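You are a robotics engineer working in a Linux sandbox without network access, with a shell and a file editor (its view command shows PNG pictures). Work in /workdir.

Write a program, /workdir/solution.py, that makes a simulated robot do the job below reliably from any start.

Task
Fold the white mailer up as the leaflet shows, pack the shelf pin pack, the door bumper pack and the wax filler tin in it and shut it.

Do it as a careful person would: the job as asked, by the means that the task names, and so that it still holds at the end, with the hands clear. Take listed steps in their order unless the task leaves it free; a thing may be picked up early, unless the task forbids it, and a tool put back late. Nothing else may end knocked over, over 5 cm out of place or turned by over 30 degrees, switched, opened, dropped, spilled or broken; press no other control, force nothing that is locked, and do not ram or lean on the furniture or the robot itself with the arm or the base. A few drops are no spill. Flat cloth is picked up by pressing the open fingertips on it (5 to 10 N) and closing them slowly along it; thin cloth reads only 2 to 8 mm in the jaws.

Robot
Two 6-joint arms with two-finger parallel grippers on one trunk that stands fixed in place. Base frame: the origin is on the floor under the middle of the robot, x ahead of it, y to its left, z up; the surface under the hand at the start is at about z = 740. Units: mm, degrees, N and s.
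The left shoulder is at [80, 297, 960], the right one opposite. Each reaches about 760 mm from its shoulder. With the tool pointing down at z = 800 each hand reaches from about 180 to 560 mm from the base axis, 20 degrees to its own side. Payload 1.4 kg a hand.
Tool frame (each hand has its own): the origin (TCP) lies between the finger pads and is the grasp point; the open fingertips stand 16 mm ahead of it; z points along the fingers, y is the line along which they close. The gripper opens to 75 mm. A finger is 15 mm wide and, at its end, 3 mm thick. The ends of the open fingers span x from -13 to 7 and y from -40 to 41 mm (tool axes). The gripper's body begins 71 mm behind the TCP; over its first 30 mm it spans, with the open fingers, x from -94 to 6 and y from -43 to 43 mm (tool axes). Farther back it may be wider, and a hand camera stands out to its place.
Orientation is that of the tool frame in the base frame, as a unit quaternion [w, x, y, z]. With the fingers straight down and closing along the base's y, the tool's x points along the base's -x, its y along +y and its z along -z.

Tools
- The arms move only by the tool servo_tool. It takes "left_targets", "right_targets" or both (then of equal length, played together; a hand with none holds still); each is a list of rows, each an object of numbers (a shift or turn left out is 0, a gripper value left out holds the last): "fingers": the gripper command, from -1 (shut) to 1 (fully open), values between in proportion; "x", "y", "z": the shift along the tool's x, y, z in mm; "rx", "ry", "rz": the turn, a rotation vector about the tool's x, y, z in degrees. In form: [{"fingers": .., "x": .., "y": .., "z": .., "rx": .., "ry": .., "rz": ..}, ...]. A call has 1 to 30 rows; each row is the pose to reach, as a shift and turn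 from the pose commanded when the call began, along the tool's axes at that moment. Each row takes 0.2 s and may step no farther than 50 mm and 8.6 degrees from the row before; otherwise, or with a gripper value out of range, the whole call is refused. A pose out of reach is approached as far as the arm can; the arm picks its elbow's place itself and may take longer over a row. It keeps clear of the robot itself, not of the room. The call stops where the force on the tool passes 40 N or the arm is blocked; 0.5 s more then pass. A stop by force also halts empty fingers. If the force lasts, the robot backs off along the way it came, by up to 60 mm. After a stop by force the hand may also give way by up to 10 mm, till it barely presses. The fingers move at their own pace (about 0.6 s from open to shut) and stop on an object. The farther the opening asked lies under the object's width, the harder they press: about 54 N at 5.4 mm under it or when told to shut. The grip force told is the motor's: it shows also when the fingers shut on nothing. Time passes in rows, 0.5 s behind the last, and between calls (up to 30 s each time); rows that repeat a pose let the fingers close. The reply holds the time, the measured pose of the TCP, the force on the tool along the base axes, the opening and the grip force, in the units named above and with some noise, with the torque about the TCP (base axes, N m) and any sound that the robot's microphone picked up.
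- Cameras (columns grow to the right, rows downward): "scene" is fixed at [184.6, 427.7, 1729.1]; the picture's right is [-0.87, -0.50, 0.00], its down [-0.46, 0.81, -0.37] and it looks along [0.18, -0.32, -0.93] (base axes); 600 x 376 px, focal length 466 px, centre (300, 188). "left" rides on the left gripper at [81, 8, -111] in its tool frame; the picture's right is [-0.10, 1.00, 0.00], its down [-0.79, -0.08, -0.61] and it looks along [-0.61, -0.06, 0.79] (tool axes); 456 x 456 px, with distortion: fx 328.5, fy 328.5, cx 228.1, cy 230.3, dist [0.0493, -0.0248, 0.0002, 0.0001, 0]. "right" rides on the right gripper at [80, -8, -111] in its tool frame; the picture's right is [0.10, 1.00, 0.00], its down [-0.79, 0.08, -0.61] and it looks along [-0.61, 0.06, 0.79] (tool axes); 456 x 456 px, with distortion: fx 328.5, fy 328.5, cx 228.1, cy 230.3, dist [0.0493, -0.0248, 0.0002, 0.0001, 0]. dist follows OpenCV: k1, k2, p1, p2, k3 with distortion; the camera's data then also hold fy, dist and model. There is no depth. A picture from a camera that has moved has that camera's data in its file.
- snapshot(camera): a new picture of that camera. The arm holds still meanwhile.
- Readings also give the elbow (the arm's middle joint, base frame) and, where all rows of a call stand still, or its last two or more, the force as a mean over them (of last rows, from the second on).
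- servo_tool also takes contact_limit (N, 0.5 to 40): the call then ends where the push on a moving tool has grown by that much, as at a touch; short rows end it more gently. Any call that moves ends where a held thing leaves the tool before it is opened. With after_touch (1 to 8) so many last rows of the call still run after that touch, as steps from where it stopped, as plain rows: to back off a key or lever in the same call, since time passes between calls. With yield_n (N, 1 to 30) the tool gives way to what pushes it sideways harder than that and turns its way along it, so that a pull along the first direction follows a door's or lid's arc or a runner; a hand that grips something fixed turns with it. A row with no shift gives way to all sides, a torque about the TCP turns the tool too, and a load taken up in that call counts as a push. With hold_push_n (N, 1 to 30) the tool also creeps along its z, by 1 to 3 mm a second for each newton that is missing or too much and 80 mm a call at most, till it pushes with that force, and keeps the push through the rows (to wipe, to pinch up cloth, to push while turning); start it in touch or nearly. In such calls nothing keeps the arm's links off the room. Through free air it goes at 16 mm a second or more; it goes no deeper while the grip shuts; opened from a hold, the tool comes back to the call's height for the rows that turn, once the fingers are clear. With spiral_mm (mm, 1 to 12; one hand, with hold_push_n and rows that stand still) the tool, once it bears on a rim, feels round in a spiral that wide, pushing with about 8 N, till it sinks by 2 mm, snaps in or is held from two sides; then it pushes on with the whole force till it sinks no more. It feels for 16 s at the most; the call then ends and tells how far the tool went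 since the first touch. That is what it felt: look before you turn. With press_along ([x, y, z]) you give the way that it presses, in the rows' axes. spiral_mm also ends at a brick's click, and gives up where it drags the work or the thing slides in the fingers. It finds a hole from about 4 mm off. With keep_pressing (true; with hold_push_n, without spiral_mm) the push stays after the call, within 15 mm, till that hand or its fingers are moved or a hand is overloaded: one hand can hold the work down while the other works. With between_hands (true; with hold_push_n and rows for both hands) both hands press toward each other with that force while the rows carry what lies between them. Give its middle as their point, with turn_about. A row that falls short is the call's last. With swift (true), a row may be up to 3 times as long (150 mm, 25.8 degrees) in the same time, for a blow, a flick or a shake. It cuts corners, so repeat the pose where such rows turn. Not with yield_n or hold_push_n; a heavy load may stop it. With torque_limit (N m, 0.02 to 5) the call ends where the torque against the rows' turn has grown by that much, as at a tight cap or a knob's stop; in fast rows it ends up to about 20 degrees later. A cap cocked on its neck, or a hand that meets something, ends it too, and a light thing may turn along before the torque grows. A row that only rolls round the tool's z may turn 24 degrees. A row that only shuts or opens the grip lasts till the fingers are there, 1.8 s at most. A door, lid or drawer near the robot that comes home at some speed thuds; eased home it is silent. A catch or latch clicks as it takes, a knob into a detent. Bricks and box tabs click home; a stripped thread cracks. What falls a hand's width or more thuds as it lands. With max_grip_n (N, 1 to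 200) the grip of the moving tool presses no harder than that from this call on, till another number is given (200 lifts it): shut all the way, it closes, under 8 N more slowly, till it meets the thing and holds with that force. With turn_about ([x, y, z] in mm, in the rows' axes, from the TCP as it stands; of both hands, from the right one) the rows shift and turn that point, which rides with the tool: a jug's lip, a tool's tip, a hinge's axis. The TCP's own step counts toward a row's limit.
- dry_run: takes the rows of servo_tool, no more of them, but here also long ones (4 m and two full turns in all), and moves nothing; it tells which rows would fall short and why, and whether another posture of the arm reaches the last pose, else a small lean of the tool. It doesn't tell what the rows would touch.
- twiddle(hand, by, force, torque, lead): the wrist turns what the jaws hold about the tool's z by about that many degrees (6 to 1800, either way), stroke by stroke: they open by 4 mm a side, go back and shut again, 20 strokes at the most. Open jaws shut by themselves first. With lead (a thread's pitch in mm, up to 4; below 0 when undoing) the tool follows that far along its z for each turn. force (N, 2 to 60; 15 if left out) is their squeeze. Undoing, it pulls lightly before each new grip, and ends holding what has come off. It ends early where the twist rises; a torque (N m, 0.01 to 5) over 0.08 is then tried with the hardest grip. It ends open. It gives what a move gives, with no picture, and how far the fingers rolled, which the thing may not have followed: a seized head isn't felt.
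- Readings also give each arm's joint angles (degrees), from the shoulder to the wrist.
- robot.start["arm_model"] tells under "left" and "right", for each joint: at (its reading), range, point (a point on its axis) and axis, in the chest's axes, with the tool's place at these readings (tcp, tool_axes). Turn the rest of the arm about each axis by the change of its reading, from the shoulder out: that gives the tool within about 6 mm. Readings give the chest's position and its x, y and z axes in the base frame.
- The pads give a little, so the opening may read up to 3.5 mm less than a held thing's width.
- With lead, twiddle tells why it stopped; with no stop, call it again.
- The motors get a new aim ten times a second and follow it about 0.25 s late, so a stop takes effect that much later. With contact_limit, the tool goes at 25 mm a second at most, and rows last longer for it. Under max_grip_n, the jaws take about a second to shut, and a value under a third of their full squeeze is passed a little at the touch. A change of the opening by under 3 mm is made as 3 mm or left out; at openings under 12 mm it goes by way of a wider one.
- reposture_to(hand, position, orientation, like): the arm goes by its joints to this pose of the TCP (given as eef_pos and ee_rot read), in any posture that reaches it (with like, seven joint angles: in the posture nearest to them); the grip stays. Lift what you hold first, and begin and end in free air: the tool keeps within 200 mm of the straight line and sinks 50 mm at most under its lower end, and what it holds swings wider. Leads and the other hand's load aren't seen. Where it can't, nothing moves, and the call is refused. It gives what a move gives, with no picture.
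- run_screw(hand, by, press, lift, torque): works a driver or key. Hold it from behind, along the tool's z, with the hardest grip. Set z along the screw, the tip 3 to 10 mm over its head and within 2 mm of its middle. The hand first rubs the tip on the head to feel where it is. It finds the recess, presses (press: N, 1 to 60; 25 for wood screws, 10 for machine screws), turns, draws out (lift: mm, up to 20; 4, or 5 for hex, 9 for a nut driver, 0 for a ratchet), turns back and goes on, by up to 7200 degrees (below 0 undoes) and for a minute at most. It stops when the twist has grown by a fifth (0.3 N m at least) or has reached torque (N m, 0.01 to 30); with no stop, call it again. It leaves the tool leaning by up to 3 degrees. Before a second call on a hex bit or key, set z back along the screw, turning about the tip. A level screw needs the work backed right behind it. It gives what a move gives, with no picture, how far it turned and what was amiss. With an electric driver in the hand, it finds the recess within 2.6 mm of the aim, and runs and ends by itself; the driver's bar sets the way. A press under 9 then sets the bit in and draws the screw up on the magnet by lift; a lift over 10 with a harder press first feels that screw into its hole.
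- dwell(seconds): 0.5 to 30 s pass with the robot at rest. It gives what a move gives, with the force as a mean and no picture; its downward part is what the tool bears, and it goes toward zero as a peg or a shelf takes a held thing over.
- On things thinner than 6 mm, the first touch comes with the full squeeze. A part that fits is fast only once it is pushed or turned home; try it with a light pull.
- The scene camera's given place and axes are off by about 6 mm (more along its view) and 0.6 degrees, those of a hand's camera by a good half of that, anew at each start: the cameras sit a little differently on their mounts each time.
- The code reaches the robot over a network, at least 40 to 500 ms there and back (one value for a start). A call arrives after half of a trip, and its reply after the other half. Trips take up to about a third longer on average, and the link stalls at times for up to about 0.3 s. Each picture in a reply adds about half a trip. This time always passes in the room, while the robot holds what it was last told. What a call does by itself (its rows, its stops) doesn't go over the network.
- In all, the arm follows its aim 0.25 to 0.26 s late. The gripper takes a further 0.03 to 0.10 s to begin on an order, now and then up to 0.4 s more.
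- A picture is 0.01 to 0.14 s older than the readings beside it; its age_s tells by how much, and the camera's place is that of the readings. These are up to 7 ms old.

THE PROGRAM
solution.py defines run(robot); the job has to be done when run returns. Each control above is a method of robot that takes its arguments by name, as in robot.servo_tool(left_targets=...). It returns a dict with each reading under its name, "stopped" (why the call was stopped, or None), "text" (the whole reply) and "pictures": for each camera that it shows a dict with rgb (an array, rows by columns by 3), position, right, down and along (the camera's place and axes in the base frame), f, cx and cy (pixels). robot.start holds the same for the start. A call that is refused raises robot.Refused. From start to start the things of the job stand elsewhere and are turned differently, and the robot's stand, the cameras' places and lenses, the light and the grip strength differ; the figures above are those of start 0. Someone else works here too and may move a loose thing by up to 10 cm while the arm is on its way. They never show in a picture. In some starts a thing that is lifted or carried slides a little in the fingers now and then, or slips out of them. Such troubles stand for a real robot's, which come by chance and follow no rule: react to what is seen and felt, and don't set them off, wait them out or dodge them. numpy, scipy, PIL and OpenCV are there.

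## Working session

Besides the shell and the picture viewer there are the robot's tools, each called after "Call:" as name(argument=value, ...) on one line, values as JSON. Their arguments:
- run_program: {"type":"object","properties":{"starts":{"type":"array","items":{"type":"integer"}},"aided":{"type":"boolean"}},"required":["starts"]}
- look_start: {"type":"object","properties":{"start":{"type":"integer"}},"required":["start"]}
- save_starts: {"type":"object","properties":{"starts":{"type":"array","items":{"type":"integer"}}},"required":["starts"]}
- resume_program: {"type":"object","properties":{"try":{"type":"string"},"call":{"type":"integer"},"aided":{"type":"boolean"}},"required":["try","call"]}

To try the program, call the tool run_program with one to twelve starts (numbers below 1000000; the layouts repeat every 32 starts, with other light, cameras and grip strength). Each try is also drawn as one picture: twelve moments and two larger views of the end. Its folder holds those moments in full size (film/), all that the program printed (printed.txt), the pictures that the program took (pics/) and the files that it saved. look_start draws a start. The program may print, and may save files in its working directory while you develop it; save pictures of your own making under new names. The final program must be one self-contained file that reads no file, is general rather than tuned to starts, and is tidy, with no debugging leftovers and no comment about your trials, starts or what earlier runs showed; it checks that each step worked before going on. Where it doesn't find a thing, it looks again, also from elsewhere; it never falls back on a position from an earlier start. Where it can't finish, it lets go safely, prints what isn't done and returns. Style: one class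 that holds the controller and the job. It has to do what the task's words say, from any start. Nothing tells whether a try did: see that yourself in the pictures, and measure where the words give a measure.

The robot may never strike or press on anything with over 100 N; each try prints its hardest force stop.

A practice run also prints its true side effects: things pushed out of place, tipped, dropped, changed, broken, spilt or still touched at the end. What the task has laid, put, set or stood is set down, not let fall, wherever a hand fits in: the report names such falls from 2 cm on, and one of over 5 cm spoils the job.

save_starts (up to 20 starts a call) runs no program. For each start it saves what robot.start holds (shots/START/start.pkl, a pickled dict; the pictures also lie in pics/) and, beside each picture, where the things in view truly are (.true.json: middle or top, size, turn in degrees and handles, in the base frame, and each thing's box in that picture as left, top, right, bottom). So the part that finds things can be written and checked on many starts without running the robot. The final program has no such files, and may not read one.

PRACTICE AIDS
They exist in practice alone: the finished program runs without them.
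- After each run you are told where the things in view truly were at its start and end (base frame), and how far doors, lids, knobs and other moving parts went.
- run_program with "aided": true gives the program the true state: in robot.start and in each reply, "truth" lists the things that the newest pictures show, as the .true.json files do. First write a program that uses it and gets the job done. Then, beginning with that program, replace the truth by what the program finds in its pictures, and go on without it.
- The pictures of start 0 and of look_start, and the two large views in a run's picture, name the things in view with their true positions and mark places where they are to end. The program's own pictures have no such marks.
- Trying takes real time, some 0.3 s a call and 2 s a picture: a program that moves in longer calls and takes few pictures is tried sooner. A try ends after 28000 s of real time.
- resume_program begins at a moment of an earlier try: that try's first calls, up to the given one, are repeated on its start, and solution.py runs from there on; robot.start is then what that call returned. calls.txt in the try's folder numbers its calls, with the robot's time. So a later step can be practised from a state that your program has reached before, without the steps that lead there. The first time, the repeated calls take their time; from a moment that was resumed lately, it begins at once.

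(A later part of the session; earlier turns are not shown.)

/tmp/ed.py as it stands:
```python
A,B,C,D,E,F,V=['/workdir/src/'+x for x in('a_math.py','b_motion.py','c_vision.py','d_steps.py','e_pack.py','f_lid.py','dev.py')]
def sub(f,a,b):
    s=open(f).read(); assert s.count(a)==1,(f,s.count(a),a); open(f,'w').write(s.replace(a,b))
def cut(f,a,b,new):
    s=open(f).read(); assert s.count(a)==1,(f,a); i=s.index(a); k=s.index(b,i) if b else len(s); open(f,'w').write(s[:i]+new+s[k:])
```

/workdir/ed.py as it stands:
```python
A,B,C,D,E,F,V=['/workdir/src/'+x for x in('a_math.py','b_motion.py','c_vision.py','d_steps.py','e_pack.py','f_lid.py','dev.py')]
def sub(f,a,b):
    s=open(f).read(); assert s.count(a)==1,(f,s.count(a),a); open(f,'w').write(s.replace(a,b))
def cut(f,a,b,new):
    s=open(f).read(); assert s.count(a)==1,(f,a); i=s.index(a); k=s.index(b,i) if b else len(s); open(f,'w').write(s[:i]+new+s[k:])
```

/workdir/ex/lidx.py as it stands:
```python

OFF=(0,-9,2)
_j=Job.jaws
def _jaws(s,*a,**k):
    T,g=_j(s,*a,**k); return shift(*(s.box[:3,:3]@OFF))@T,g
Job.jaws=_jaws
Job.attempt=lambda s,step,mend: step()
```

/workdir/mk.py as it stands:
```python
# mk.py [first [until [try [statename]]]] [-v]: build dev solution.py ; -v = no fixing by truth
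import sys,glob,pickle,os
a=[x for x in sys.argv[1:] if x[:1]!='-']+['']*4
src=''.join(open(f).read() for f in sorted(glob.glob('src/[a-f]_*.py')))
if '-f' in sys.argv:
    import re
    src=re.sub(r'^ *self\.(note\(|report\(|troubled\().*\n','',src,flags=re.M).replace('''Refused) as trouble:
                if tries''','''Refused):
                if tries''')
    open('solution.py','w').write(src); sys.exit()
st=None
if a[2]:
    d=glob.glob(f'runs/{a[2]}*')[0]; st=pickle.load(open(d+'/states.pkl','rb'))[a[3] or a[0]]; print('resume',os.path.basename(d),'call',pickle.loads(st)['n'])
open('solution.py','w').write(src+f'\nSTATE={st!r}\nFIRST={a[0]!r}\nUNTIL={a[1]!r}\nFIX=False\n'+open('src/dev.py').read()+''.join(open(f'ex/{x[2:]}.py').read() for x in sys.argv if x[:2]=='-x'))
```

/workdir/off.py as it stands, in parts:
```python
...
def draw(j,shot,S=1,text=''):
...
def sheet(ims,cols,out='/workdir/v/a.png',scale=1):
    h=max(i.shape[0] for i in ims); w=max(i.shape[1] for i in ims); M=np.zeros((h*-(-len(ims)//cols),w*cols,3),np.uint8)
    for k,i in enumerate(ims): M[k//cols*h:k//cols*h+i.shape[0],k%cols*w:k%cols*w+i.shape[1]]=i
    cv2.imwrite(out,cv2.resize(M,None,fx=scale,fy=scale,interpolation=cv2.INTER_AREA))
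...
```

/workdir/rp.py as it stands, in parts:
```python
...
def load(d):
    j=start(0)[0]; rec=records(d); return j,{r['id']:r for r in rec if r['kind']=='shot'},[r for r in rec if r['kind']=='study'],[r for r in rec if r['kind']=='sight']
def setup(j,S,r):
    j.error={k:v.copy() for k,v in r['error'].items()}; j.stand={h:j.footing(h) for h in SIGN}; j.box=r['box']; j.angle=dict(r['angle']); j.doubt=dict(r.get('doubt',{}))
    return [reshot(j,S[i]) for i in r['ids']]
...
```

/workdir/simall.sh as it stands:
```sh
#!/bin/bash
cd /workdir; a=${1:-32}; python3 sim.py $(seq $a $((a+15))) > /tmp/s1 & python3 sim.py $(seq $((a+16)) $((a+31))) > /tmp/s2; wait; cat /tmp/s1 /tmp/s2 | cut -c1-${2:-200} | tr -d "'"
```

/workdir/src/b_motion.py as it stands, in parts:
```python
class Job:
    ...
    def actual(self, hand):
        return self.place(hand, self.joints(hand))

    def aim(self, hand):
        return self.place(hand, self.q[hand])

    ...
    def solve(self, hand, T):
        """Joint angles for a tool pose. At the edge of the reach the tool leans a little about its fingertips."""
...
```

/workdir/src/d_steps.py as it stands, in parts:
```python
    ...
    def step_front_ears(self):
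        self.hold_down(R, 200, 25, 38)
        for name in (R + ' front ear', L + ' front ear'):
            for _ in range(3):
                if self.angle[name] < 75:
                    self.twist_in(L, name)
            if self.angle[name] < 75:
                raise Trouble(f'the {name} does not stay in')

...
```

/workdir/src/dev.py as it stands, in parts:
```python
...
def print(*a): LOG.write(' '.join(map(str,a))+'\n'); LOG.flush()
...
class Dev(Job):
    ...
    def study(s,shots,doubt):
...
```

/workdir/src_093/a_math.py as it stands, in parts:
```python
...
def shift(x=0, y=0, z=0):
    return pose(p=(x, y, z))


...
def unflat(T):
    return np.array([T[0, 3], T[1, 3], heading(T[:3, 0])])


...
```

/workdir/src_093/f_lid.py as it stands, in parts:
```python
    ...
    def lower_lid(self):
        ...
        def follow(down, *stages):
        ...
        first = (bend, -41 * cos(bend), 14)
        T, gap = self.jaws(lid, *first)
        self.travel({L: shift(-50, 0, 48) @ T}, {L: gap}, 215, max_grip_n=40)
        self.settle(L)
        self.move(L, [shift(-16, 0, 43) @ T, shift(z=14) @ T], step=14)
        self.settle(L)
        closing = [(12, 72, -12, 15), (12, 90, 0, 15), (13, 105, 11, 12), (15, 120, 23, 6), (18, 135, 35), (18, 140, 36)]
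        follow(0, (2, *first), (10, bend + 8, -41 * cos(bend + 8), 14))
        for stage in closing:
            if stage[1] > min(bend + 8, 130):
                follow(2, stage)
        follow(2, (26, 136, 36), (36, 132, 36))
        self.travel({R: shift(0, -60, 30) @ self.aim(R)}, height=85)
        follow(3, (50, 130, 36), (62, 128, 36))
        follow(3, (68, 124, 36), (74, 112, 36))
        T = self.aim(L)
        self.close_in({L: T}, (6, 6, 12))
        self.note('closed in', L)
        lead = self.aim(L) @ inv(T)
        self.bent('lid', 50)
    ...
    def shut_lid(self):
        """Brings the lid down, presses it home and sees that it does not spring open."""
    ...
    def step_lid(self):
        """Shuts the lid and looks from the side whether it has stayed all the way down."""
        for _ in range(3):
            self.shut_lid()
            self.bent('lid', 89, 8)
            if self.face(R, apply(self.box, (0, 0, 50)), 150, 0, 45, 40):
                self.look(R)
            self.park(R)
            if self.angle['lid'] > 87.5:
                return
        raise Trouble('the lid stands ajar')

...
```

View /workdir/v/a.png

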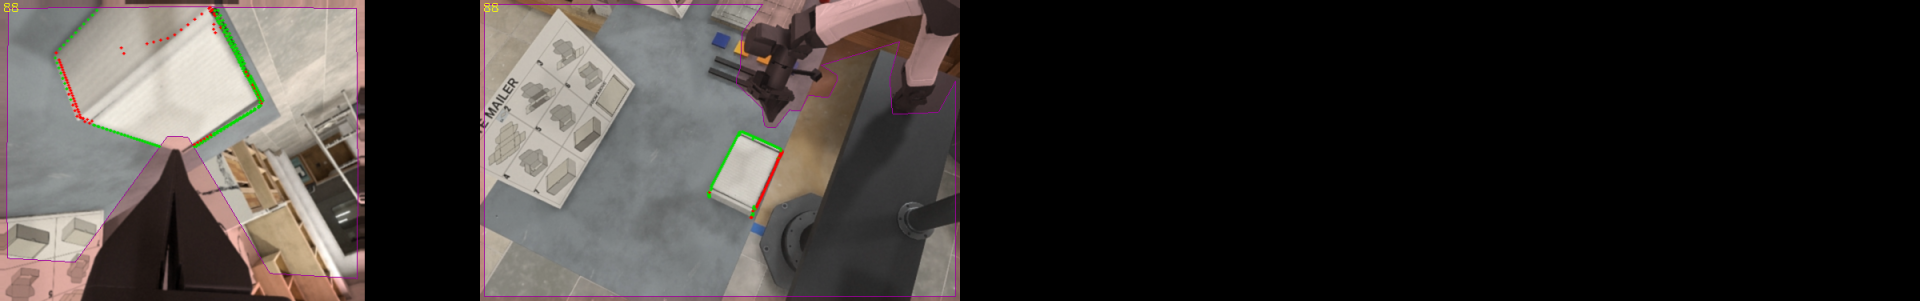

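```bash
cd /workdir && sed -n 1,80p off.py && cat > t86.py <<'E'
from rp import *
ims=[]
for d in sys.argv[1:]:
  j,S,T,_=load(d)
  for r in T:
    if r['who']!='step_lid': continue
    shots=setup(j,S,r); j.study(shots,r['arg'])
    print(d,r['ids'],round(j.angle['lid'],1),j.doubt,r['truth'].get('lid'),unflat(j.box)-r['B'][:3]-r['bias'],shots[1].wobble)
    ims+=[draw(j,shots[1],2,f"{j.angle['lid']:.0f}")[:500]]; ims+=[cv2.resize(np.uint8(np.clip(shots[1].rgb,0,255)),None,fx=2,fy=2)[:500]]
    break
sheet(ims,2,scale=1)
E
python3 t86.py 093_start242
```

```text
# offline access to the sources
import glob,pickle,json,time,sys
exec(''.join(open(f).read() for f in sorted(glob.glob('/workdir/src/[a-f]_*.py'))))
np.set_printoptions(precision=1,suppress=True,linewidth=200)
def start(n):
    st=pickle.load(open(f'/workdir/shots/{n}/start.pkl','rb'))
    th={t['name']:t for g in glob.glob(f'/workdir/shots/{n}/pics/*.true.json') for t in json.load(open(g))['things']}
    return Job(SimpleNamespace(start=st)),st,th
def draw(j,shot,S=1,text=''):
    im=np.clip(shot.rgb[...,::-1],0,255).astype(np.uint8).copy(); im[shot.free==0]=im[shot.free==0]*np.array([.8,.8,1])+np.array([0,0,0])
    cs,_=cv2.findContours(shot.free,cv2.RETR_LIST,cv2.CHAIN_APPROX_NONE); cv2.drawContours(im,cs,-1,(160,0,160),1)
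    im=cv2.resize(im,None,fx=S,fy=S,interpolation=cv2.INTER_CUBIC)
    C=j.viewpoint(shot); o,P,g=visible_edges(j.frames(),shot,C)
    if len(o):
        uv=pixels(shot,C,P)[0]; off,cl,fr=steps_near(shot,uv,unit(g@C[:3,:2]),6); met=((abs(off)<2)&(cl>.1)).any(1)
        for p,m,f in zip(uv,met,fr):
            if f: cv2.circle(im,tuple((((p+.5)*S-.5)*8).round().astype(int).tolist()),10,(0,220,0) if m else (0,0,255),-1,cv2.LINE_AA,3)
    cv2.putText(im,text,(3,14),0,.5,(0,255,255),1)
    return im
def sheet(ims,cols,out='/workdir/v/a.png',scale=1):
    h=max(i.shape[0] for i in ims); w=max(i.shape[1] for i in ims); M=np.zeros((h*-(-len(ims)//cols),w*cols,3),np.uint8)
    for k,i in enumerate(ims): M[k//cols*h:k//cols*h+i.shape[0],k%cols*w:k%cols*w+i.shape[1]]=i
    cv2.imwrite(out,cv2.resize(M,None,fx=scale,fy=scale,interpolation=cv2.INTER_AREA))
def records(d):
    f=open(f'/workdir/runs/{d}/rec.pkl','rb'); out=[]
    while True:
        try: out.append(pickle.load(f))
        except EOFError: return out
def reshot(j,r):
    j.reply=r['reply']; j.sent=r['sent']; j.bracket=r['bracket']; s=j.develop(r['cam'],{**r['p'],'rgb':cv2.imdecode(r['p']['rgb'],1)}); s.r=r; s.id=r['id']; return s
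093_start242 [(586, 'scene'), (587, 'right')] 86.0 {'lid': 2} 91.1 [1.  4.4 0. ] [ 1.4  2.7 -1.3 -0.3  0.1 -0.1]
```

View /workdir/v/a.png

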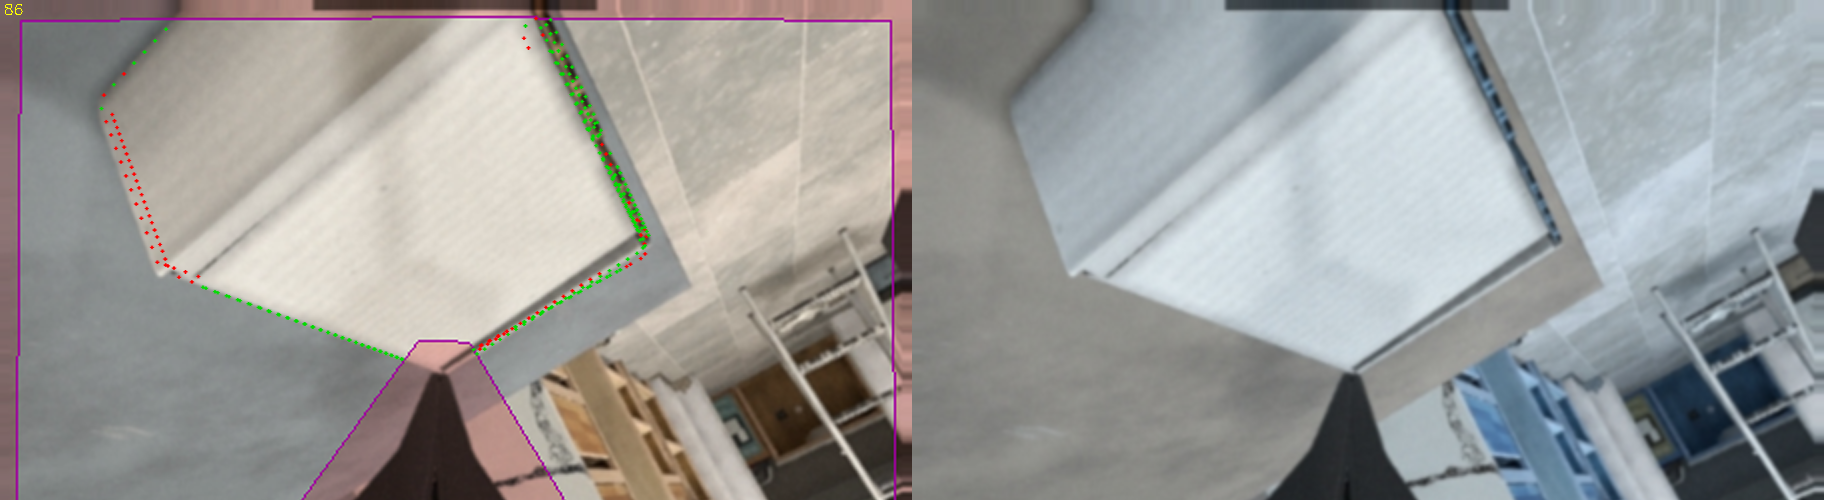

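```bash
cd /workdir && for d in runs/093_*; do echo "# ${d:5}"; sed -n '/== lid/,$p' $d/log.txt | grep -E '\((15, 120|18, 135|18, 140|36, 132|62, 128|74, 112)|released' | head -7 | sed -E 's/^\[[0-9]+\] //; s/ B\([^)]*\)//' | cut -c1-100; done
```

```text
# 093_start240
(15, 120, 23, 6) l [2 21 162] e[2 -2 2] F[-1 -2 3] g40.6/0 tuck:113
(18, 135, 35) l [2 28 159] e[2 6 10] F[-1 -3 4] g29.2/2 tuck:125
(18, 140, 36) l [2 29 158] e[2 5 10] F[0 -1 6] g25.7/2 tuck:131
(36, 132, 36) l [3 6 143] e[3 8 10] F[-1 2 4] g29.8/3 lid:26
(62, 128, 36) l [2 -28 102] e[2 -2 4] F[-1 1 3] g33.8/2 lid:58 tuck:125
(74, 112, 36) l [1 -40 75] e[1 -5 -3] F[1 1 4] g40.5/2 lid:75 tuck:109
released l [-5 -41 84] e[-5 -1 -5] F[-1 -1 1] g58.5/0 lid:73 tuck:102
# 093_start241
(15, 120, 23, 6) l [2 20 170] e[2 -3 11] F[0 -3 2] g41.0/1 tuck:107
(18, 135, 35) l [2 26 165] e[2 4 16] F[0 -3 5] g29.5/2 lid:8 tuck:118
(18, 140, 36) l [3 27 165] e[3 3 17] F[-1 0 6] g25.9/2 tuck:124
(36, 132, 36) l [4 4 151] e[4 6 18] F[0 2 5] g29.5/2 lid:22 tuck:126
(62, 128, 36) l [5 -27 111] e[5 -1 13] F[0 1 3] g32.0/3 lid:50 tuck:130
(74, 112, 36) l [3 -40 80] e[3 -4 2] F[1 0 3] g42.1/2 lid:70 tuck:111
released l [-4 -38 87] e[-2 4 4] F[-1 -2 1] g56.2/0 lid:69 tuck:103
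# 093_start242
(15, 120, 23, 6) l [1 23 166] e[1 0 7] F[-1 -4 4] g40.9/2 lid:9 tuck:107
(18, 135, 35) l [1 28 162] e[1 6 13] F[0 -3 4] g29.4/2 lid:10 tuck:118
(18, 140, 36) l [2 28 160] e[2 4 12] F[-1 -1 5] g26.6/1 tuck:124
(36, 132, 36) l [3 3 144] e[3 5 11] F[-1 1 5] g30.1/2 lid:27
(62, 128, 36) l [2 -30 101] e[2 -4 3] F[0 1 4] g33.6/3 lid:58 tuck:120
(74, 112, 36) l [-1 -39 75] e[-1 -4 -4] F[1 2 2] g39.9/2 lid:74 tuck:104
released l [-5 -43 83] e[-9 0 -7] F[1 -1 1] g58.4/0 tuck:102
# 093_start243
(15, 120, 23, 6) l [1 19 161] e[1 -4 2] F[-1 -3 3] g40.6/0 tuck:111
(18, 135, 35) l [2 27 156] e[2 6 7] F[0 -3 4] g28.2/3 tuck:127
(18, 140, 36) l [3 32 152] e[3 9 4] F[1 2 6] g25.6/2 lid:6 tuck:141
(36, 132, 36) l [2 8 138] e[2 10 5] F[0 4 4] g30.1/3 lid:23 tuck:138
(62, 128, 36) l [3 -28 101] e[3 -2 3] F[1 2 3] g32.3/3 lid:55 tuck:132
(74, 112, 36) l [1 -40 73] e[1 -5 -5] F[0 0 2] g40.6/2 lid:74 tuck:115
released l [-4 -39 85] e[-4 -1 -5] F[0 -1 1] g57.9/0 lid:69 tuck:103
# 093_start244
(15, 120, 23, 6) l [2 23 166] e[2 0 7] F[-1 -3 3] g41.5/1 lid:8 tuck:108
(18, 135, 35) l [1 27 160] e[1 5 10] F[-1 -3 4] g28.8/1 lid:11 tuck:123
(18, 140, 36) l [2 29 159] e[2 5 11] F[0 -1 5] g26.0/1 tuck:129
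(36, 132, 36) l [3 4 143] e[3 6 11] F[0 3 4] g30.1/3 lid:26 tuck:127
(62, 128, 36) l [3 -29 104] e[3 -3 6] F[0 2 3] g32.2/3 lid:56 tuck:124
(74, 112, 36) l [-1 -41 74] e[-1 -6 -4] F[1 0 3] g40.6/3 lid:75 tuck:103
released l [-7 -45 84] e[-11 -7 -10] F[-1 -2 0] g58.3/0
# 093_start245
(15, 120, 23, 6) l [1 23 172] e[1 -1 12] F[0 -2 3] g40.5/1 tuck:100
(18, 135, 35) l [2 25 167] e[2 3 18] F[-2 -3 5] g29.8/3 lid:11 tuck:106
(18, 140, 36) l [1 26 166] e[1 2 18] F[-2 -2 6] g27.0/2 tuck:111
(36, 132, 36) l [3 -2 146] e[3 0 14] F[0 2 4] g31.3/3 lid:29 tuck:113
(62, 128, 36) l [4 -32 104] e[4 -7 6] F[1 2 2] g32.1/1 front:90 lid:61 tuck:103
(74, 112, 36) l [-2 -45 75] e[-2 -10 -4] F[0 1 2] g42.0/1 lid:76 tuck:77
released l [0 -38 91] e[-6 -2 0] F[-1 -1 2] g58.1/0 lid:70 tuck:65
# 093_start247
(15, 120, 23, 6) l [1 25 171] e[1 2 11] F[-1 -2 4] g41.1/0 lid:8 tuck:108
(18, 135, 35) l [2 29 167] e[2 7 18] F[-1 -3 4] g29.6/2 tuck:117
(18, 140, 36) l [2 30 164] e[2 6 16] F[0 -1 5] g25.5/1 lid:10 tuck:126
(36, 132, 36) l [3 6 148] e[3 8 15] F[-1 2 3] g29.9/2 lid:24
(62, 128, 36) l [4 -29 108] e[4 -4 10] F[0 1 3] g32.6/4 back:91 lid:55 tuck:122
(74, 112, 36) l [3 -41 81] e[3 -5 3] F[0 1 2] g40.5/3 lid:72 tuck:104
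released l [-6 -44 82] e[-5 -3 -2] F[0 -2 1] g57.8/0
# 093_start248
(15, 120, 23, 6) l [2 23 165] e[2 -1 5] F[0 -1 4] g41.0/1 tuck:110 lid:9
(18, 135, 35) l [4 28 161] e[4 6 12] F[-2 -3 5] g27.3/3 tuck:123 lid:11
(18, 140, 36) l [3 33 154] e[3 10 6] F[0 -3 2] g25.4/2 tuck:139 lid:8
(36, 132, 36) l [3 9 141] e[3 11 9] F[1 4 1] g31.6/2 tuck:134 lid:22
(62, 128, 36) l [3 -26 106] e[3 0 8] F[1 2 4] g32.4/3 tuck:129 lid:53
(74, 112, 36) l [1 -40 78] e[1 -5 0] F[0 1 3] g40.5/3 tuck:112 lid:72
released l [-4 -41 85] e[-5 0 -2] F[0 -2 1] g57.5/0 tuck:103
# 093_start249
# 093_start250
(15, 120, 23, 6) l [1 21 165] e[1 -3 5] F[-1 -3 3] g40.9/1 tuck:108
(18, 135, 35) l [1 26 162] e[1 4 12] F[-2 -3 5] g29.2/2 tuck:117
(18, 140, 36) l [1 27 160] e[1 3 12] F[-1 -1 7] g25.8/2 tuck:124
(36, 132, 36) l [3 1 144] e[3 3 11] F[0 1 5] g30.1/2 lid:27
(62, 128, 36) l [1 -34 98] e[1 -8 0] F[1 1 2] g32.7/3 lid:61 tuck:116
(74, 112, 36) l [-1 -41 75] e[-1 -6 -3] F[0 1 4] g40.2/1 lid:74 tuck:101
released l [-7 -49 81] e[-11 -10 -10] F[0 -2 0] g58.2/0
# 093_start251
(15, 120, 23, 6) l [1 19 163] e[1 -4 3] F[-1 -3 2] g41.3/1 tuck:111
(18, 135, 35) l [2 28 161] e[2 5 11] F[-1 -2 4] g27.7/4 lid:11 tuck:125
(18, 140, 36) l [2 29 158] e[2 6 10] F[1 0 6] g27.0/1 tuck:131
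(36, 132, 36) l [2 7 144] e[2 10 11] F[0 2 4] g31.5/2 lid:24
(62, 128, 36) l [1 -28 102] e[1 -2 4] F[0 0 4] g32.8/3 lid:58 tuck:128
(74, 112, 36) l [-1 -38 76] e[-1 -3 -2] F[0 1 2] g40.3/3 lid:74 tuck:112
released l [-5 -42 84] e[-9 0 -5] F[-1 0 1] g56.3/0 tuck:102
# 093_start252
(15, 120, 23, 6) l [2 24 170] e[2 1 10] F[-1 -3 4] g41.3/1 lid:7 tuck:109
(18, 135, 35) l [3 29 164] e[3 7 15] F[-1 -4 4] g29.2/2 tuck:120
(18, 140, 36) l [2 31 164] e[2 8 16] F[-1 -2 6] g26.5/2 tuck:124
(36, 132, 36) l [4 7 150] e[4 9 17] F[0 3 5] g30.4/2 lid:22 tuck:128
(62, 128, 36) l [3 -28 103] e[3 -3 5] F[0 1 4] g32.8/3 lid:58 tuck:124
(74, 112, 36) l [2 -37 78] e[2 -2 0] F[0 1 3] g40.2/3 lid:73 tuck:109
released l [-8 -42 83] e[-4 2 -1] F[-1 -1 1] g58.1/0 tuck:102
```

```bash
cd /workdir && python3 - <<'E'
from ed import *
sub(F,"""        for stage in closing:
            if stage[1] > min(bend + 8, 130):
                follow(2, stage)
""","""        down = 2
        for stage in closing:
            if stage[1] > min(bend + 8, 130):           # a stiff crease holds the hand up and takes a harder push
                follow(down, stage)
                down = np.clip(down + ((self.actual(L) - self.aim(L))[2, 3] - 4) / 5, 2, 6)
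""")
sub(F,"""        for _ in range(3):
            self.shut_lid()
""","""        for least in (87.5, 86, 84.5):
            self.shut_lid()
""")
sub(F,"if self.angle['lid'] > 87.5:","if self.angle['lid'] > least:")
E
sed -n '/== lid/,$p' runs/093_start245/log.txt | head -8 | cut -c1-120; python3 mk.py lid '' 093_start245; cat lg.sh
```

```text
== lid [599] t=1126
[606] (10, 51, np.float64(-25.802136033043336), 14) l [1 30 219] e[1 2 10] F[1 2 0] g45.2/0 lid:6 tuck:49
[607] (12, 72, -12, 15) l [2 20 200] e[2 -3 6] F[1 2 1] g55.9/0 lid:9 tuck:66
[608] (12, 90, 0, 15) l [1 19 190] e[1 -5 8] F[0 1 3] g59.2/0 tuck:78
[609] (13, 105, 11, 12) l [1 19 176] e[1 -5 6] F[-1 -1 3] g53.0/0 tuck:94
[610] (15, 120, 23, 6) l [1 23 172] e[1 -1 12] F[0 -2 3] g40.5/1 tuck:100
[611] (18, 135, 35) l [2 25 167] e[2 3 18] F[-2 -3 5] g29.8/3 lid:11 tuck:106
[612] (18, 140, 36) l [1 26 166] e[1 2 18] F[-2 -2 6] g27.0/2 tuck:111
resume 093_start245 call 599
#!/bin/bash
d=$(ls -d /workdir/runs/0[0-9][0-9]_* /workdir/runs/1[0-9][0-9]_* 2>/dev/null | tail -1); echo $d | sed 's|.*/||'
sed -E 's/np.float64\((-?[0-9]+)[^)]*\)/\1/g; s/^\[[0-9]+\] //' $d/log.txt | cut -c1-170
```

Call:
resume_program(try="093_start245", call=599, aided=true)

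```text
start 245: the program ran to its end; ended at 1252 s after 59 calls; force stops 0; side effects: none; picture: runs/097_start245/film.png
truly, at the start (base frame, mm): white mailer middle [446.0, 241.0, 741.0], turned -79.0 degrees; shelf pin pack middle [372.0, -35.0, 749.0], turned -64.0 degrees; white mailer inside top [450.0, 241.0, 743.0], turned -79.0 degrees; door bumper pack middle [633.0, 1.0, 748.0], turned 4.0 degrees; wax filler tin middle [584.0, -85.0, 749.0], turned -7.0 degrees; white mailer front wall middle [354.0, 222.0, 741.0], turned to 0.0 degrees (shut 90.0, open 0.0); blue square tile middle [385.0, -250.0, 745.0], turned -90.0 degrees; white mailer right front ear middle [378.0, 107.0, 741.0], turned to -0.0 degrees (shut 90.0, open 0.0); black liner middle [500.0, -135.0, 747.0], turned 0.0 degrees; black liner middle [500.0, -180.0, 747.0], turned 0.0 degrees; white mailer left front ear middle [331.0, 337.0, 741.0], turned to -0.0 degrees (shut 90.0, open 0.0); yellow square tile middle [463.0, -250.0, 745.0], turned -90.0 degrees; white mailer right inner wall middle [485.0, 47.0, 741.0], turned to 0.0 degrees (shut 90.0, open 0.0); white mailer right outer wall middle [471.0, 117.0, 741.0], turned to 0.0 degrees (shut 90.0, open 0.0); white mailer right wall top middle [478.0, 82.0, 741.0], turned to 0.0 degrees (shut 90.0, open 0.0); spin cap middle [370.0, -345.0, 755.0], turned 0.0 degrees
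truly, at the end (base frame, mm): spin cap middle [370.0, -411.0, 755.0], turned 0.0 degrees; spin cap middle [370.0, -345.0, 755.0], turned 0.0 degrees; teal oblong tile middle [395.0, -635.0, 745.0], turned 0.0 degrees; white oblong tile middle [395.0, -713.0, 745.0], turned 0.0 degrees; blue square tile middle [385.0, -250.0, 745.0], turned -90.0 degrees; yellow square tile middle [463.0, -250.0, 745.0], turned -90.0 degrees; white oblong tile middle [523.0, -635.0, 745.0], turned 0.0 degrees; setting board middle [555.0, -445.0, 766.0], turned -90.0 degrees
truly, parts that move: white mailer front wall turns from 90 (shut) to 0 (open) degrees: 0 at the start, 0 to 149.9 on the way, 89.3 at the end; white mailer right front ear turns from 90 (shut) to 0 (open) degrees: -0 at the start, -34 to 153.1 on the way, 89.5 at the end; white mailer left front ear turns from 90 (shut) to 0 (open) degrees: -0 at the start, -34 to 153.5 on the way, 89.6 at the end; white mailer right inner wall turns from 90 (shut) to 0 (open) degrees: 0 at the start, 0 to 136.3 on the way, 94.5 at the end; white mailer right outer wall turns from 90 (shut) to 0 (open) degrees: 0 at the start, -3.7 to 90.4 on the way, 89.6 at the end; white mailer right wall top turns from 90 (shut) to 0 (open) degrees: 0 at the start, -0.3 to 87.6 on the way, 84.8 at the end; white mailer left inner wall turns from 90 (shut) to 0 (open) degrees: 0 at the start, 0 to 135.7 on the way, 100.1 at the end; white mailer left wall top turns from 90 (shut) to 0 (open) degrees: 0 at the start, -0.4 to 82.2 on the way, 79.2 at the end
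```

```bash
cd /workdir && ./lg.sh
```

```text
097_start245
== lid [601] t=1126
(10, 51, -25, 14) l [1 31 211] e[1 3 2] F[0 4 1] g45.1/0 B(371,33,-95,0) lid:7 tuck:50
(12, 72, -12, 15) l [2 21 193] e[2 -2 -1] F[1 3 1] g55.9/0 lid:12 tuck:70
(12, 90, 0, 15) l [1 20 182] e[1 -4 0] F[1 1 3] g59.0/0 tuck:83
(13, 105, 11, 12) l [1 19 170] e[1 -5 -1] F[0 1 5] g52.9/0 tuck:98
(15, 120, 23, 6) l [0 21 161] e[0 -2 2] F[0 -3 3] g40.8/0 tuck:111
  [613] !! stopped in row 6 (left hand): the held thing left the tool; the comman 
(18, 135, 35) l [1 29 160] e[1 7 11] F[0 1 5] g28.9/3 tuck:122
  [615] !! stopped in row 2 (left hand): the held thing left the tool; the comman 
(18, 140, 36) l [1 30 158] e[1 6 10] F[1 0 6] g26.2/1 tuck:128
(36, 132, 36) l [2 5 141] e[2 7 8] F[-1 4 3] g29.6/3 lid:27 tuck:130
(62, 128, 36) l [1 -28 103] e[1 -2 5] F[1 0 3] g31.6/3 lid:56 tuck:125
(74, 112, 36) l [-3 -40 73] e[-3 -5 -5] F[0 0 3] g42.0/2 B(371,37,-96,0) lid:75 tuck:103
closed in l [-3 -36 77] e[-9 -10 -10] F[0 -3 2] g41.7/0 B(375,36,-95,0) tuck:102
released l [-5 -40 83] e[-11 -1 -8] F[0 -2 1] g58.8/0 lid:73
down l [-4 -44 69] e[-10 -2 -8] F[-1 -2 3] g58.8/0 lid:87 tuck:93
pressed l [-7 -47 61] e[-13 -4 -16] F[1 1 11] g58.8/0 lid:91 tuck:89
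look shut_lid 0.76 rt=80(-5~0) ri=100(+6~0) 
look step_lid 0.75 e[ 0.6  4.1 -0. ] lid=86(-5~2) rt=80(-5~0) ri=100(+6~0) 
look shut_lid 0.78 lid=87(-4~2) rt=80(-5~0) ri=100(+6~0) 
down l [-2 -54 63] e[-2 -3 -5] F[-1 0 2] g58.8/0
pressed l [-3 -56 60] e[-3 -5 -8] F[-1 0 16] g58.8/0
look shut_lid 0.75 rt=80(-5~0) ri=100(+6~0) 
look step_lid 0.75 e[-0.1  3.4 -0.3] lid=91(-0~2) rt=80(-5~0) ri=100(+6~0) 
== end [658] t=1252
```

```bash
cd /workdir && ls ex && cat ex/lidy.py lx.sh && cat > ex/lidt.py <<'E'

def _settle(s,hand,old=Job.settle):
    old(s,hand); Dev.k=getattr(Dev,'k',0)+(hand==L)
    if hand==L and Dev.k==2:
        s.trim[L]+=s.solve(L,shift(z=9)@s.aim(L))-s.q[L]; print('INJ trim',s.trim[L])
Dev.settle=_settle
E
python3 mk.py lid '' 093_start245 -xlidt
```

```text
cal.py
chaos.py
e1.py
e10.py
e11.py
e12.py
e13.py
e14.py
e15.py
e16.py
e17.py
e18.py
e2.py
e3.py
e4.py
e5.py
e6.py
e7.py
e8.py
e9.py
inj.py
inj2.py
lidc.py
lidw.py
lidx.py
lidy.py
lidz.py
p1.py
peek.py
peek2.py
peek3.py
peek4.py
pos.py
simlid.py
stale.py
x1.py
x2.py

OFF=(0,26,-6)
_j=Job.jaws
def _jaws(s,*a,**k):
    T,g=_j(s,*a,**k); return (shift(*(s.box[:3,:3]@OFF)) if not getattr(Job,'hit',0) else np.eye(4))@T,g
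Job.jaws=_jaws
_t=Dev.troubled
def _tr(s,t):
    Job.hit=1; _t(s,t)
Dev.troubled=_tr
#!/bin/bash
# lx.sh dy dz try
cd /workdir; sed -i "s/^OFF=.*/OFF=(0,$1,$2)/" ex/lidx.py; python3 mk.py lid '' ${3:-070_start237} -xlidx
resume 093_start245 call 599
```

Call:
resume_program(try="093_start245", call=599, aided=true)

```text
start 245: the program ran to its end; ended at 1205 s after 40 calls; force stops 0; side effects: none; picture: runs/098_start245/film.png
truly, at the start (base frame, mm): white mailer middle [446.0, 241.0, 741.0], turned -79.0 degrees; shelf pin pack middle [372.0, -35.0, 749.0], turned -64.0 degrees; white mailer inside top [450.0, 241.0, 743.0], turned -79.0 degrees; door bumper pack middle [633.0, 1.0, 748.0], turned 4.0 degrees; wax filler tin middle [584.0, -85.0, 749.0], turned -7.0 degrees; white mailer front wall middle [354.0, 222.0, 741.0], turned to 0.0 degrees (shut 90.0, open 0.0); blue square tile middle [385.0, -250.0, 745.0], turned -90.0 degrees; white mailer right front ear middle [378.0, 107.0, 741.0], turned to -0.0 degrees (shut 90.0, open 0.0); black liner middle [500.0, -135.0, 747.0], turned 0.0 degrees; black liner middle [500.0, -180.0, 747.0], turned 0.0 degrees; white mailer left front ear middle [331.0, 337.0, 741.0], turned to -0.0 degrees (shut 90.0, open 0.0); yellow square tile middle [463.0, -250.0, 745.0], turned -90.0 degrees; white mailer right inner wall middle [485.0, 47.0, 741.0], turned to 0.0 degrees (shut 90.0, open 0.0); white mailer right outer wall middle [471.0, 117.0, 741.0], turned to 0.0 degrees (shut 90.0, open 0.0); white mailer right wall top middle [478.0, 82.0, 741.0], turned to 0.0 degrees (shut 90.0, open 0.0); spin cap middle [370.0, -345.0, 755.0], turned 0.0 degrees
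truly, at the end (base frame, mm): spin cap middle [370.0, -411.0, 755.0], turned 0.0 degrees; spin cap middle [370.0, -345.0, 755.0], turned 0.0 degrees; teal oblong tile middle [395.0, -635.0, 745.0], turned 0.0 degrees; white oblong tile middle [395.0, -713.0, 745.0], turned 0.0 degrees; blue square tile middle [385.0, -250.0, 745.0], turned -90.0 degrees; yellow square tile middle [463.0, -250.0, 745.0], turned -90.0 degrees; white oblong tile middle [523.0, -635.0, 745.0], turned 0.0 degrees; setting board middle [555.0, -445.0, 766.0], turned -90.0 degrees
truly, parts that move: white mailer front wall turns from 90 (shut) to 0 (open) degrees: 0 at the start, 0 to 89.5 on the way, 89.2 at the end; white mailer right front ear turns from 90 (shut) to 0 (open) degrees: -0 at the start, -0 to 89.6 on the way, 89.5 at the end; white mailer left front ear turns from 90 (shut) to 0 (open) degrees: -0 at the start, -0 to -0 on the way, -0 at the end; white mailer right inner wall turns from 90 (shut) to 0 (open) degrees: 0 at the start, 0 to 94.5 on the way, 94.5 at the end; white mailer right outer wall turns from 90 (shut) to 0 (open) degrees: 0 at the start, 0 to 90 on the way, 89.6 at the end; white mailer right wall top turns from 90 (shut) to 0 (open) degrees: 0 at the start, 0 to 84.9 on the way, 84.8 at the end; white mailer right back ear turns from 90 (shut) to 0 (open) degrees: 89.6 at the start, 89.6 to 89.6 on the way, 89.6 at the end; white mailer right lid wing turns from 90 (shut) to 0 (open) degrees: 89 at the start, 89 to 89.1 on the way, 89.1 at the end
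```

```bash
cd /workdir && ./lg.sh
```

```text
098_start245
== lid [601] t=1126
INJ trim [-0.  -0.6 -2.3  1.7  0.6  0.4]
(10, 51, -25, 14) l [2 32 222] e[2 4 12] F[0 2 2] g45.2/0 B(371,33,-95,0) lid:5 tuck:48
(12, 72, -12, 15) l [1 24 202] e[1 1 8] F[0 1 0] g56.1/0 lid:8 tuck:66
(12, 90, 0, 15) l [1 21 189] e[1 -3 7] F[1 3 3] g59.2/0 tuck:80
(13, 105, 11, 12) l [2 18 172] e[2 -6 1] F[0 0 4] g51.7/0 lid:10 tuck:98
(15, 120, 23, 6) l [1 23 171] e[1 -1 12] F[-1 -3 2] g40.5/1 tuck:100
(18, 135, 35) l [1 24 163] e[1 2 14] F[0 -3 4] g29.6/2 lid:13 tuck:112
  [614] !! stopped in row 2 (left hand): the held thing left the tool; the comman 
(18, 140, 36) l [0 25 156] e[0 1 8] F[-1 -4 4] g26.7/1 tuck:126
(36, 132, 36) l [2 7 150] e[2 10 17] F[0 2 3] g30.1/2 lid:23 tuck:123
(62, 128, 36) l [2 -24 107] e[2 2 9] F[1 0 4] g32.1/3 lid:54 tuck:124
(74, 112, 36) l [1 -33 77] e[1 2 -1] F[0 -1 4] g42.2/2 B(376,33,-95,0) lid:72 tuck:106
closed in l [0 -36 77] e[0 1 -1] F[-1 0 3] g41.8/1 tuck:102
released l [-6 -44 84] e[-6 6 1] F[-1 -1 0] g58.1/1 lid:73
down l [-7 -47 70] e[-6 6 2] F[1 0 3] g58.0/0 lid:86 tuck:94
pressed l [-10 -51 60] e[-9 3 -7] F[1 -2 11] g58.0/0 lid:91 tuck:89
look shut_lid 0.65 e[ 2.7 11.6 -0.1] rt=80(-5~0) ri=100(+6~0) 
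look step_lid 0.79 e[-0.4  4.  -0.1] lid=91(+0~2) rt=80(-5~0) ri=100(+6~0) 
== end [639] t=1205
```

```bash
cd /workdir; python3 mk.py && timeout 560 ./simall.sh 32 2>&1 | tail -12 | cut -c1-200; sed -n '/== right_side/,/== pack/p' runs/093_start249/log.txt | head -24 | cut -c1-150
```

```text
   lid          panel -1 (lower_lid:1865 l tuck body);
#59 ok 990 y 205 draws 2 fetch [(door, 505, -154), (door, 505, -154), (shel, 415, -144)]
   lid          panel -1 (lower_lid:1865 l tuck body);
#60 ok 971 y 170 draws 2 fetch [(door, 515, -185), (door, 515, -185)]
   lid          panel -1 (lower_lid:1865 l tuck body);
#61 ok 1027 y 205 draws 2 fetch [(shel, 475, -80), (shel, 475, -80), (door, 565, -80), (wax, 355, -80)]
   front_ears   clear -0 (twist:1238 );
   lid          panel -1 (lower_lid:1865 l tuck body);
#62 ok 950 y 170 draws 0 fetch []
   lid          panel -1 (lower_lid:1865 l tuck body);
#63 ok 979 y 205 draws 0 fetch [(door, 525, -124)]
   lid          panel -1 (lower_lid:1865 l tuck body);
== right_side [373] t=762
[377] look lift_side 0.80 ri=29(+2~2) 
[379] gripped r [192 -5 18] e[-2 -5 -4] F[2 -1 1] g2.3/33 ri:32
[380] lifted (96, 24) r [110 -5 104] e[14 -5 -5] F[7 -3 -1] g2.3/33 ro:71 rt:2 ri:27
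[388] look roll_side 0.66 ro=36(+0~6)? ri=29(-1~6)  B(397,114,-91,0) ro:37 ri:29
[391] rolled r [78 22 30] e[-3 -2 2] F[0 -2 3] g29.2/0 ro:90 rt:10 rbe:90 ri:141
  [392] !! stopped in row 7 (right hand): the held thing left the tool; the comma 
  [393] !! stopped in row 2 (right hand): the held thing left the tool; the comma 
[395] gripped r [87 21 17] e[-3 -3 0] F[-1 -2 7] g8.4/54 B(399,115,-91,0) rt:59 ri:121
[399] 6 r [85 23 16] e[-2 -6 -3] F[0 -3 9] g14.2/0 rt:55
[400] jaws r [86 25 16] e[-1 -5 -3] F[0 -3 7] g13.1/1 rt:59 ri:117
[403] jaws r [85 28 15] e[-3 -1 -4] F[-2 -6 21] g14.3/9 rfe:90 rt:72 ri:101
[405] jaws r [85 28 15] e[-3 -1 -4] F[-1 -5 20] g14.2/9
[407] jaws r [84 29 15] e[-3 -1 -4] F[0 -7 19] g13.8/14 B(401,116,-90,0)
[409] jaws r [84 29 15] e[-3 -1 -4] F[0 -6 20] g13.4/13 ri:103
[410] 13 r [86 27 10] e[-2 -3 -3] F[1 -9 29] g13.3/12
[411] 18 r [87 24 6] e[0 -5 -3] F[3 -11 37] g13.2/11
  [413] TROUBLE the right hand has not got hold of the card @ take:1125 latch:1346 roll_side:1333 lock:1372
[416] then l [-93 31 20] e[-2 -3 -2] F[0 -3 17] g8.8/30 rt:70 ri:106
[416] then r [85 29 13] e[-2 -1 4] F[4 -8 30] g11.8/46
[426] look anew 0.73 ro=53(+0~2)? rt=30(-12~12) ri=75(+2~12)  B(399,112,-92,0) front:89 ro:52 rt:42 ri:73
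[429] look lift_side 0.65 rt=30(-12~12) ri=75(+2~12) 
[433] look roll_side 0.57 rt=30(-12~12) ri=75(+2~12)  B(398,120,-90,0)
[435] rolled r [85 15 13] e[4 -9 -14] F[2 -8 15] g30.7/2 B(405,129,-85,0) ro:90 rt:71 ri:102
```

```bash
cd /workdir && sed -n '/def take_wall/,$p' src/d_steps.py | head -5; sed -n '/def roll/,$p' src/d_steps.py | head -150
```

```text
    def take_wall(self, hand):
        """Takes the finished side wall on the hand's side from above."""
        def at(rise=0.0):
            return self.across(self.hinge(hand + ' outer'), -3.4, 44 + rise, 0, -14, 26)

    def roll_side(self, hand):
        """One finger pushes the inner wall over the top while the other drops outside the outer
        wall; the palm then presses the tabs home as the jaws close on both walls."""
        self.look(hand)
        H, rest = self.hinge(hand + ' outer'), self.angle[hand + ' outer']
        bend = self.angle[hand + ' inner'] + self.angle[hand + ' top'] + 1

        def at(outer, bent, lean=47, along=24):
            bent = max(bent, bend)
            tilt, gap = (np.interp(bent, (28, 36, 45, 70, 95, 120, 140, 155), values)
                         for values in ((48, 46, 42, 30, 16, 6, 0, 0), (58, 64, 68, 70, 66, 56, 42, 30)))
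            x, _, z = apply(ry(-outer) @ shift(65) @ ry(-bent / 4) @ shift(6.8) @ ry(-bent * 3 / 4), (50, 0, -2))
            return self.across(H, x, z, -min(48, tilt + max(0, 90 - outer)), along, lean, gap / 2), gap

        poses, gaps = zip(at(rest, bend, 28, 14), at(60, bend + 3, 34, 20), at(80, bend + 8, 40, 23), at(92, 45, 45),
                          at(93, 70), at(93, 95), at(92, 120), at(91, 140), at(90, 155))
        beside = H @ shift(22, 0, -4) @ inv(H) @ at(rest, bend, 25, 10)[0]
        self.move(hand, [shift(z=35) @ beside, beside], gap=gaps[0])
        for part, angle in (('outer', 50), ('top', 30), ('inner', 75)):        # where they spring to if let go
            self.bent(f'{hand} {part}', angle)
        self.move(hand, list(poses), gap=list(gaps), step=9, swing=4)
        self.note('rolled', hand)
        self.move(hand, self.across(H, -3.25, 16, 0, 24, 47), gap=[10], step=3, wait=2, force=(0, 0, -3), max_grip_n=50)
        for tries, lean in enumerate((0, 0, 2, 2, -6, 2)):
            if lean and hand == L:
                crease = self.hinge('back')
                self.move(R, crease @ ry(lean) @ inv(crease) @ self.aim(R), wait=2)
            if self.latch(hand, tries % 2):
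                return
        raise Trouble(f'the {hand} side does not click into its slots')

    def latch(self, hand, squeezed):
        """Presses a rolled side down with the palm while the jaws guide its walls, just wide
        enough or lightly squeezing; tells whether it clicks."""
        def bear(newtons):
            sunk = apply(self.actual(hand), PALM)[2] - apply(T, PALM)[2]
            self.move(hand, shift(z=sunk) @ T, force=self.box[:3, :3] @ (0, newtons / 5, -newtons), wait=5)
            self.note(newtons, hand)

        self.heard = ''
        if not 6 < self.grip(hand, 50) < 15:
            raise Trouble(f'the {hand} side is not between the fingers')
        self.note('clamped', hand)
        self.relax(hand)
        self.relax(hand)
        self.fingers(hand, 15, 3)
        self.contact[hand] = PALM
        T = shift(*self.box[:3, 1] * (-36 - apply(inv(self.box) @ self.aim(hand), PALM)[1])) @ self.aim(hand)
        bear(6)
        for tries in range(5):
            if tries:
                self.fingers(hand, 15, 4)
            self.fingers(hand, 0 if squeezed else 9.8, 8 if squeezed else 6, max_grip_n=4 if squeezed else 14)
            self.note('jaws', hand)
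            if self.opening(hand) < 11.3 and self.reply[hand + '_grip_force'] < 10:
                break
        for newtons in (13, 18, 22, 25, 28, 31, 34, 37):
            if 'click' not in self.heard and norm(self.reply[hand + '_force']) < 31:
                bear(newtons)
        self.press(hand, 8, 4)
        return 'click' in self.heard

    def lock_side(self, hand, lifted=lambda: None):
        """Rolls a side round both ears till its tabs click into the floor."""
        def lock():
            if 'click' not in self.heard:
                self.lift_side(hand)
                lifted()
                self.roll_side(hand)

        self.heard = ''
        self.persist(hand, lock, hand + ' outer')
        for part, angle in (('outer', 90), ('top', 80), ('inner', 100), ('front ear', 90), ('back ear', 90)):
            self.fix(f'{hand} {part}', angle)
        self.fix('front', 89.5)
        self.fix('back', {L: 88, R: 90}[hand])

    def take_wall(self, hand):
        """Takes the finished side wall on the hand's side from above."""
        def at(rise=0.0):
            return self.across(self.hinge(hand + ' outer'), -3.4, 44 + rise, 0, -14, 26)

        self.approach(hand, lambda: at(40), 36)
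        self.move(hand, at(), step=10)
        self.take(hand, 40, 8.6)

    # ---------------------------------------------------------------- the steps

    def step_calibrate(self):
        shots = self.calibrate()
        self.near = self.table_edge(shots)
        corners = np.vstack(self.footprint(self.box))
        self.far, self.left = max(corners[:, 0].max(), 685), max(corners[:, 1].max(), 340)
        self.bench = (385, np.clip(self.left - 200, 170, 205), -90)
        self.find(*SIZES)
        self.right = min(self.table_side(shots) + 52, -80)
        self.things = {name: self.things[name] for name in SIZES}

    def to_bench(self):
        return [(400, self.bench[1] + 30, -50), self.bench]

    def step_clear(self):
        """Puts aside the things that lie where the blank is to go."""
        enough = dict.fromkeys(self.things, 44)
        for _ in range(10):
            route = self.plan_turn()
            now, turning = self.footprint(self.box), self.swept(route)
            behind = np.float32([(520, -30), (900, -30), (900, 300), (520, 300)])       # the raised lid will bar this
            later = self.swept(self.route(route[-1], self.to_bench())) + [behind]
            name = next((name for name, place in self.things.items() if room_at(place, later) < enough[name]
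                         or room_at(place, turning) < min(enough[name], room_at(place, now) - 4)), None)
            if name is None:
                return
            outlines = now + turning + later
            enough[name] = min(44, room_at(self.fetch(name, outlines), outlines) - 10)
        raise Trouble('there is no room to fold the blank')

    def step_turn(self):
        """Turns the blank till its front wall lies to the right, where the left hand can fold it."""
        for _ in range(8):
            route = self.plan_turn()
            if (abs(unflat(inv(self.box) @ route[-1])) < (20, 30, 10)).all():
                return self.park(R)
            self.drag(route)
        raise Trouble('the blank does not turn')

    def step_front(self):
        self.stand_up(L, 'front', 64.3, -35, (0, 6, 12, 18), 84.5, 93)

    def step_carry(self):
        """Slides the blank by its front wall to where both hands reach it."""
        for _ in range(4):
            off = unflat(inv(flat(*self.bench)) @ self.box)
            if (abs(off) < (10, 12, 4)).all():
                return
            self.take_flap(L, 'front', 34, -35, (0, 6, 12, 18))
            self.carry([L], self.to_bench()[int(off[2] < 45):])
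            self.let_go(L)
            self.doubt['front'] = 6
            self.look(L, doubt=8)
        raise Trouble('the blank does not get to its place')

    def step_front_ears(self):
        self.hold_down(R, 200, 25, 38)
        for name in (R + ' front ear', L + ' front ear'):
            for _ in range(3):
                if self.angle[name] < 75:
                    self.twist_in(L, name)
            if self.angle[name] < 75:
                raise Trouble(f'the {name} does not stay in')
```

```bash
cd /workdir && python3 mk.py right_side pack 093_start249
```

```text
resume 093_start249 call 373
```

Call:
resume_program(try="093_start249", call=373, aided=true)

```text
start 249: the program ran to its end; ended at 844 s after 41 calls; force stops 0; side effects: none; picture: runs/099_start249/film.png
truly, at the start (base frame, mm): white mailer middle [471.0, 123.0, 741.0], turned -71.0 degrees; shelf pin pack middle [579.0, -210.0, 749.0], turned -154.0 degrees; white mailer inside top [475.0, 125.0, 743.0], turned -71.0 degrees; door bumper pack middle [691.0, -38.0, 748.0], turned 128.0 degrees; wax filler tin middle [398.0, -149.0, 749.0], turned -76.0 degrees; white mailer left front ear middle [346.0, 205.0, 741.0], turned to -0.0 degrees (shut 90.0, open 0.0); white mailer front wall middle [383.0, 93.0, 741.0], turned to 0.0 degrees (shut 90.0, open 0.0); white mailer left outer wall middle [431.0, 243.0, 741.0], turned to 0.0 degrees (shut 90.0, open 0.0); white mailer left wall top middle [419.0, 277.0, 741.0], turned to 0.0 degrees (shut 90.0, open 0.0); white mailer left inner wall middle [408.0, 310.0, 741.0], turned to 0.0 degrees (shut 90.0, open 0.0); white mailer left back ear middle [521.0, 264.0, 741.0], turned to 0.0 degrees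 (shut 90.0, open 0.0); white mailer right front ear middle [421.0, -18.0, 741.0], turned to -0.0 degrees (shut 90.0, open 0.0); white mailer back wall middle [561.0, 154.0, 741.0], turned to -0.0 degrees (shut 90.0, open 0.0); white mailer right outer wall middle [512.0, 4.0, 741.0], turned to 0.0 degrees (shut 90.0, open 0.0); white mailer right wall top middle [523.0, -30.0, 741.0], turned to 0.0 degrees (shut 90.0, open 0.0); white mailer right back ear middle [597.0, 42.0, 741.0], turned to 0.0 degrees (shut 90.0, open 0.0)
truly, at the end (base frame, mm): white mailer middle [398.0, 120.0, 741.0], turned -91.0 degrees; shelf pin pack middle [579.0, -210.0, 749.0], turned -154.0 degrees; white mailer inside top [402.0, 120.0, 743.0], turned -91.0 degrees; door bumper pack middle [493.0, -179.0, 748.0], turned 128.0 degrees; wax filler tin middle [398.0, -149.0, 749.0], turned -76.0 degrees; white mailer right front ear middle [362.0, 30.0, 773.0], turned to 89.5 degrees (shut 90.0, open 0.0); white mailer right wall top middle [396.0, 30.0, 807.0], turned to 87.3 degrees (shut 90.0, open 0.0); white mailer right outer wall middle [396.0, 26.0, 774.0], turned to 89.6 degrees (shut 90.0, open 0.0); white mailer front wall middle [336.0, 121.0, 774.0], turned to 89.9 degrees (shut 90.0, open 0.0); white mailer right lid wing middle [461.0, 12.0, 867.0], turned to -0.5 degrees (shut 90.0, open 0.0); white mailer back wall middle [460.0, 119.0, 774.0], turned to 89.1 degrees (shut 90.0, open 0.0); white mailer lid middle [462.0, 119.0, 866.0], turned to -1.0 degrees (shut 90.0, open 0.0); white mailer left inner wall middle [399.0, 206.0, 776.0], turned to 99.8 degrees (shut 90.0, open 0.0); white mailer left front ear middle [365.0, 211.0, 773.0], turned to 89.6 degrees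 (shut 90.0, open 0.0); white mailer left wall top middle [399.0, 210.0, 807.0], turned to 79.5 degrees (shut 90.0, open 0.0); white mailer left outer wall middle [399.0, 213.0, 774.0], turned to 89.7 degrees (shut 90.0, open 0.0)
truly, parts that move: white mailer left front ear turns from 90 (shut) to 0 (open) degrees: -0 at the start, -39.6 to 153.3 on the way, 89.6 at the end; white mailer front wall turns from 90 (shut) to 0 (open) degrees: 0 at the start, 0 to 151.2 on the way, 89.9 at the end; white mailer left outer wall turns from 90 (shut) to 0 (open) degrees: 0 at the start, -2.1 to 90.4 on the way, 89.7 at the end; white mailer left wall top turns from 90 (shut) to 0 (open) degrees: 0 at the start, -0.4 to 80.6 on the way, 79.5 at the end; white mailer left inner wall turns from 90 (shut) to 0 (open) degrees: 0 at the start, 0 to 138.3 on the way, 99.8 at the end; white mailer left back ear turns from 90 (shut) to 0 (open) degrees: 0 at the start, 0 to 153.5 on the way, 89.6 at the end; white mailer right front ear turns from 90 (shut) to 0 (open) degrees: -0 at the start, -39.6 to 153.2 on the way, 89.5 at the end; white mailer back wall turns from 90 (shut) to 0 (open) degrees: -0 at the start, -0.4 to 91.6 on the way, 89.1 at the end
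```

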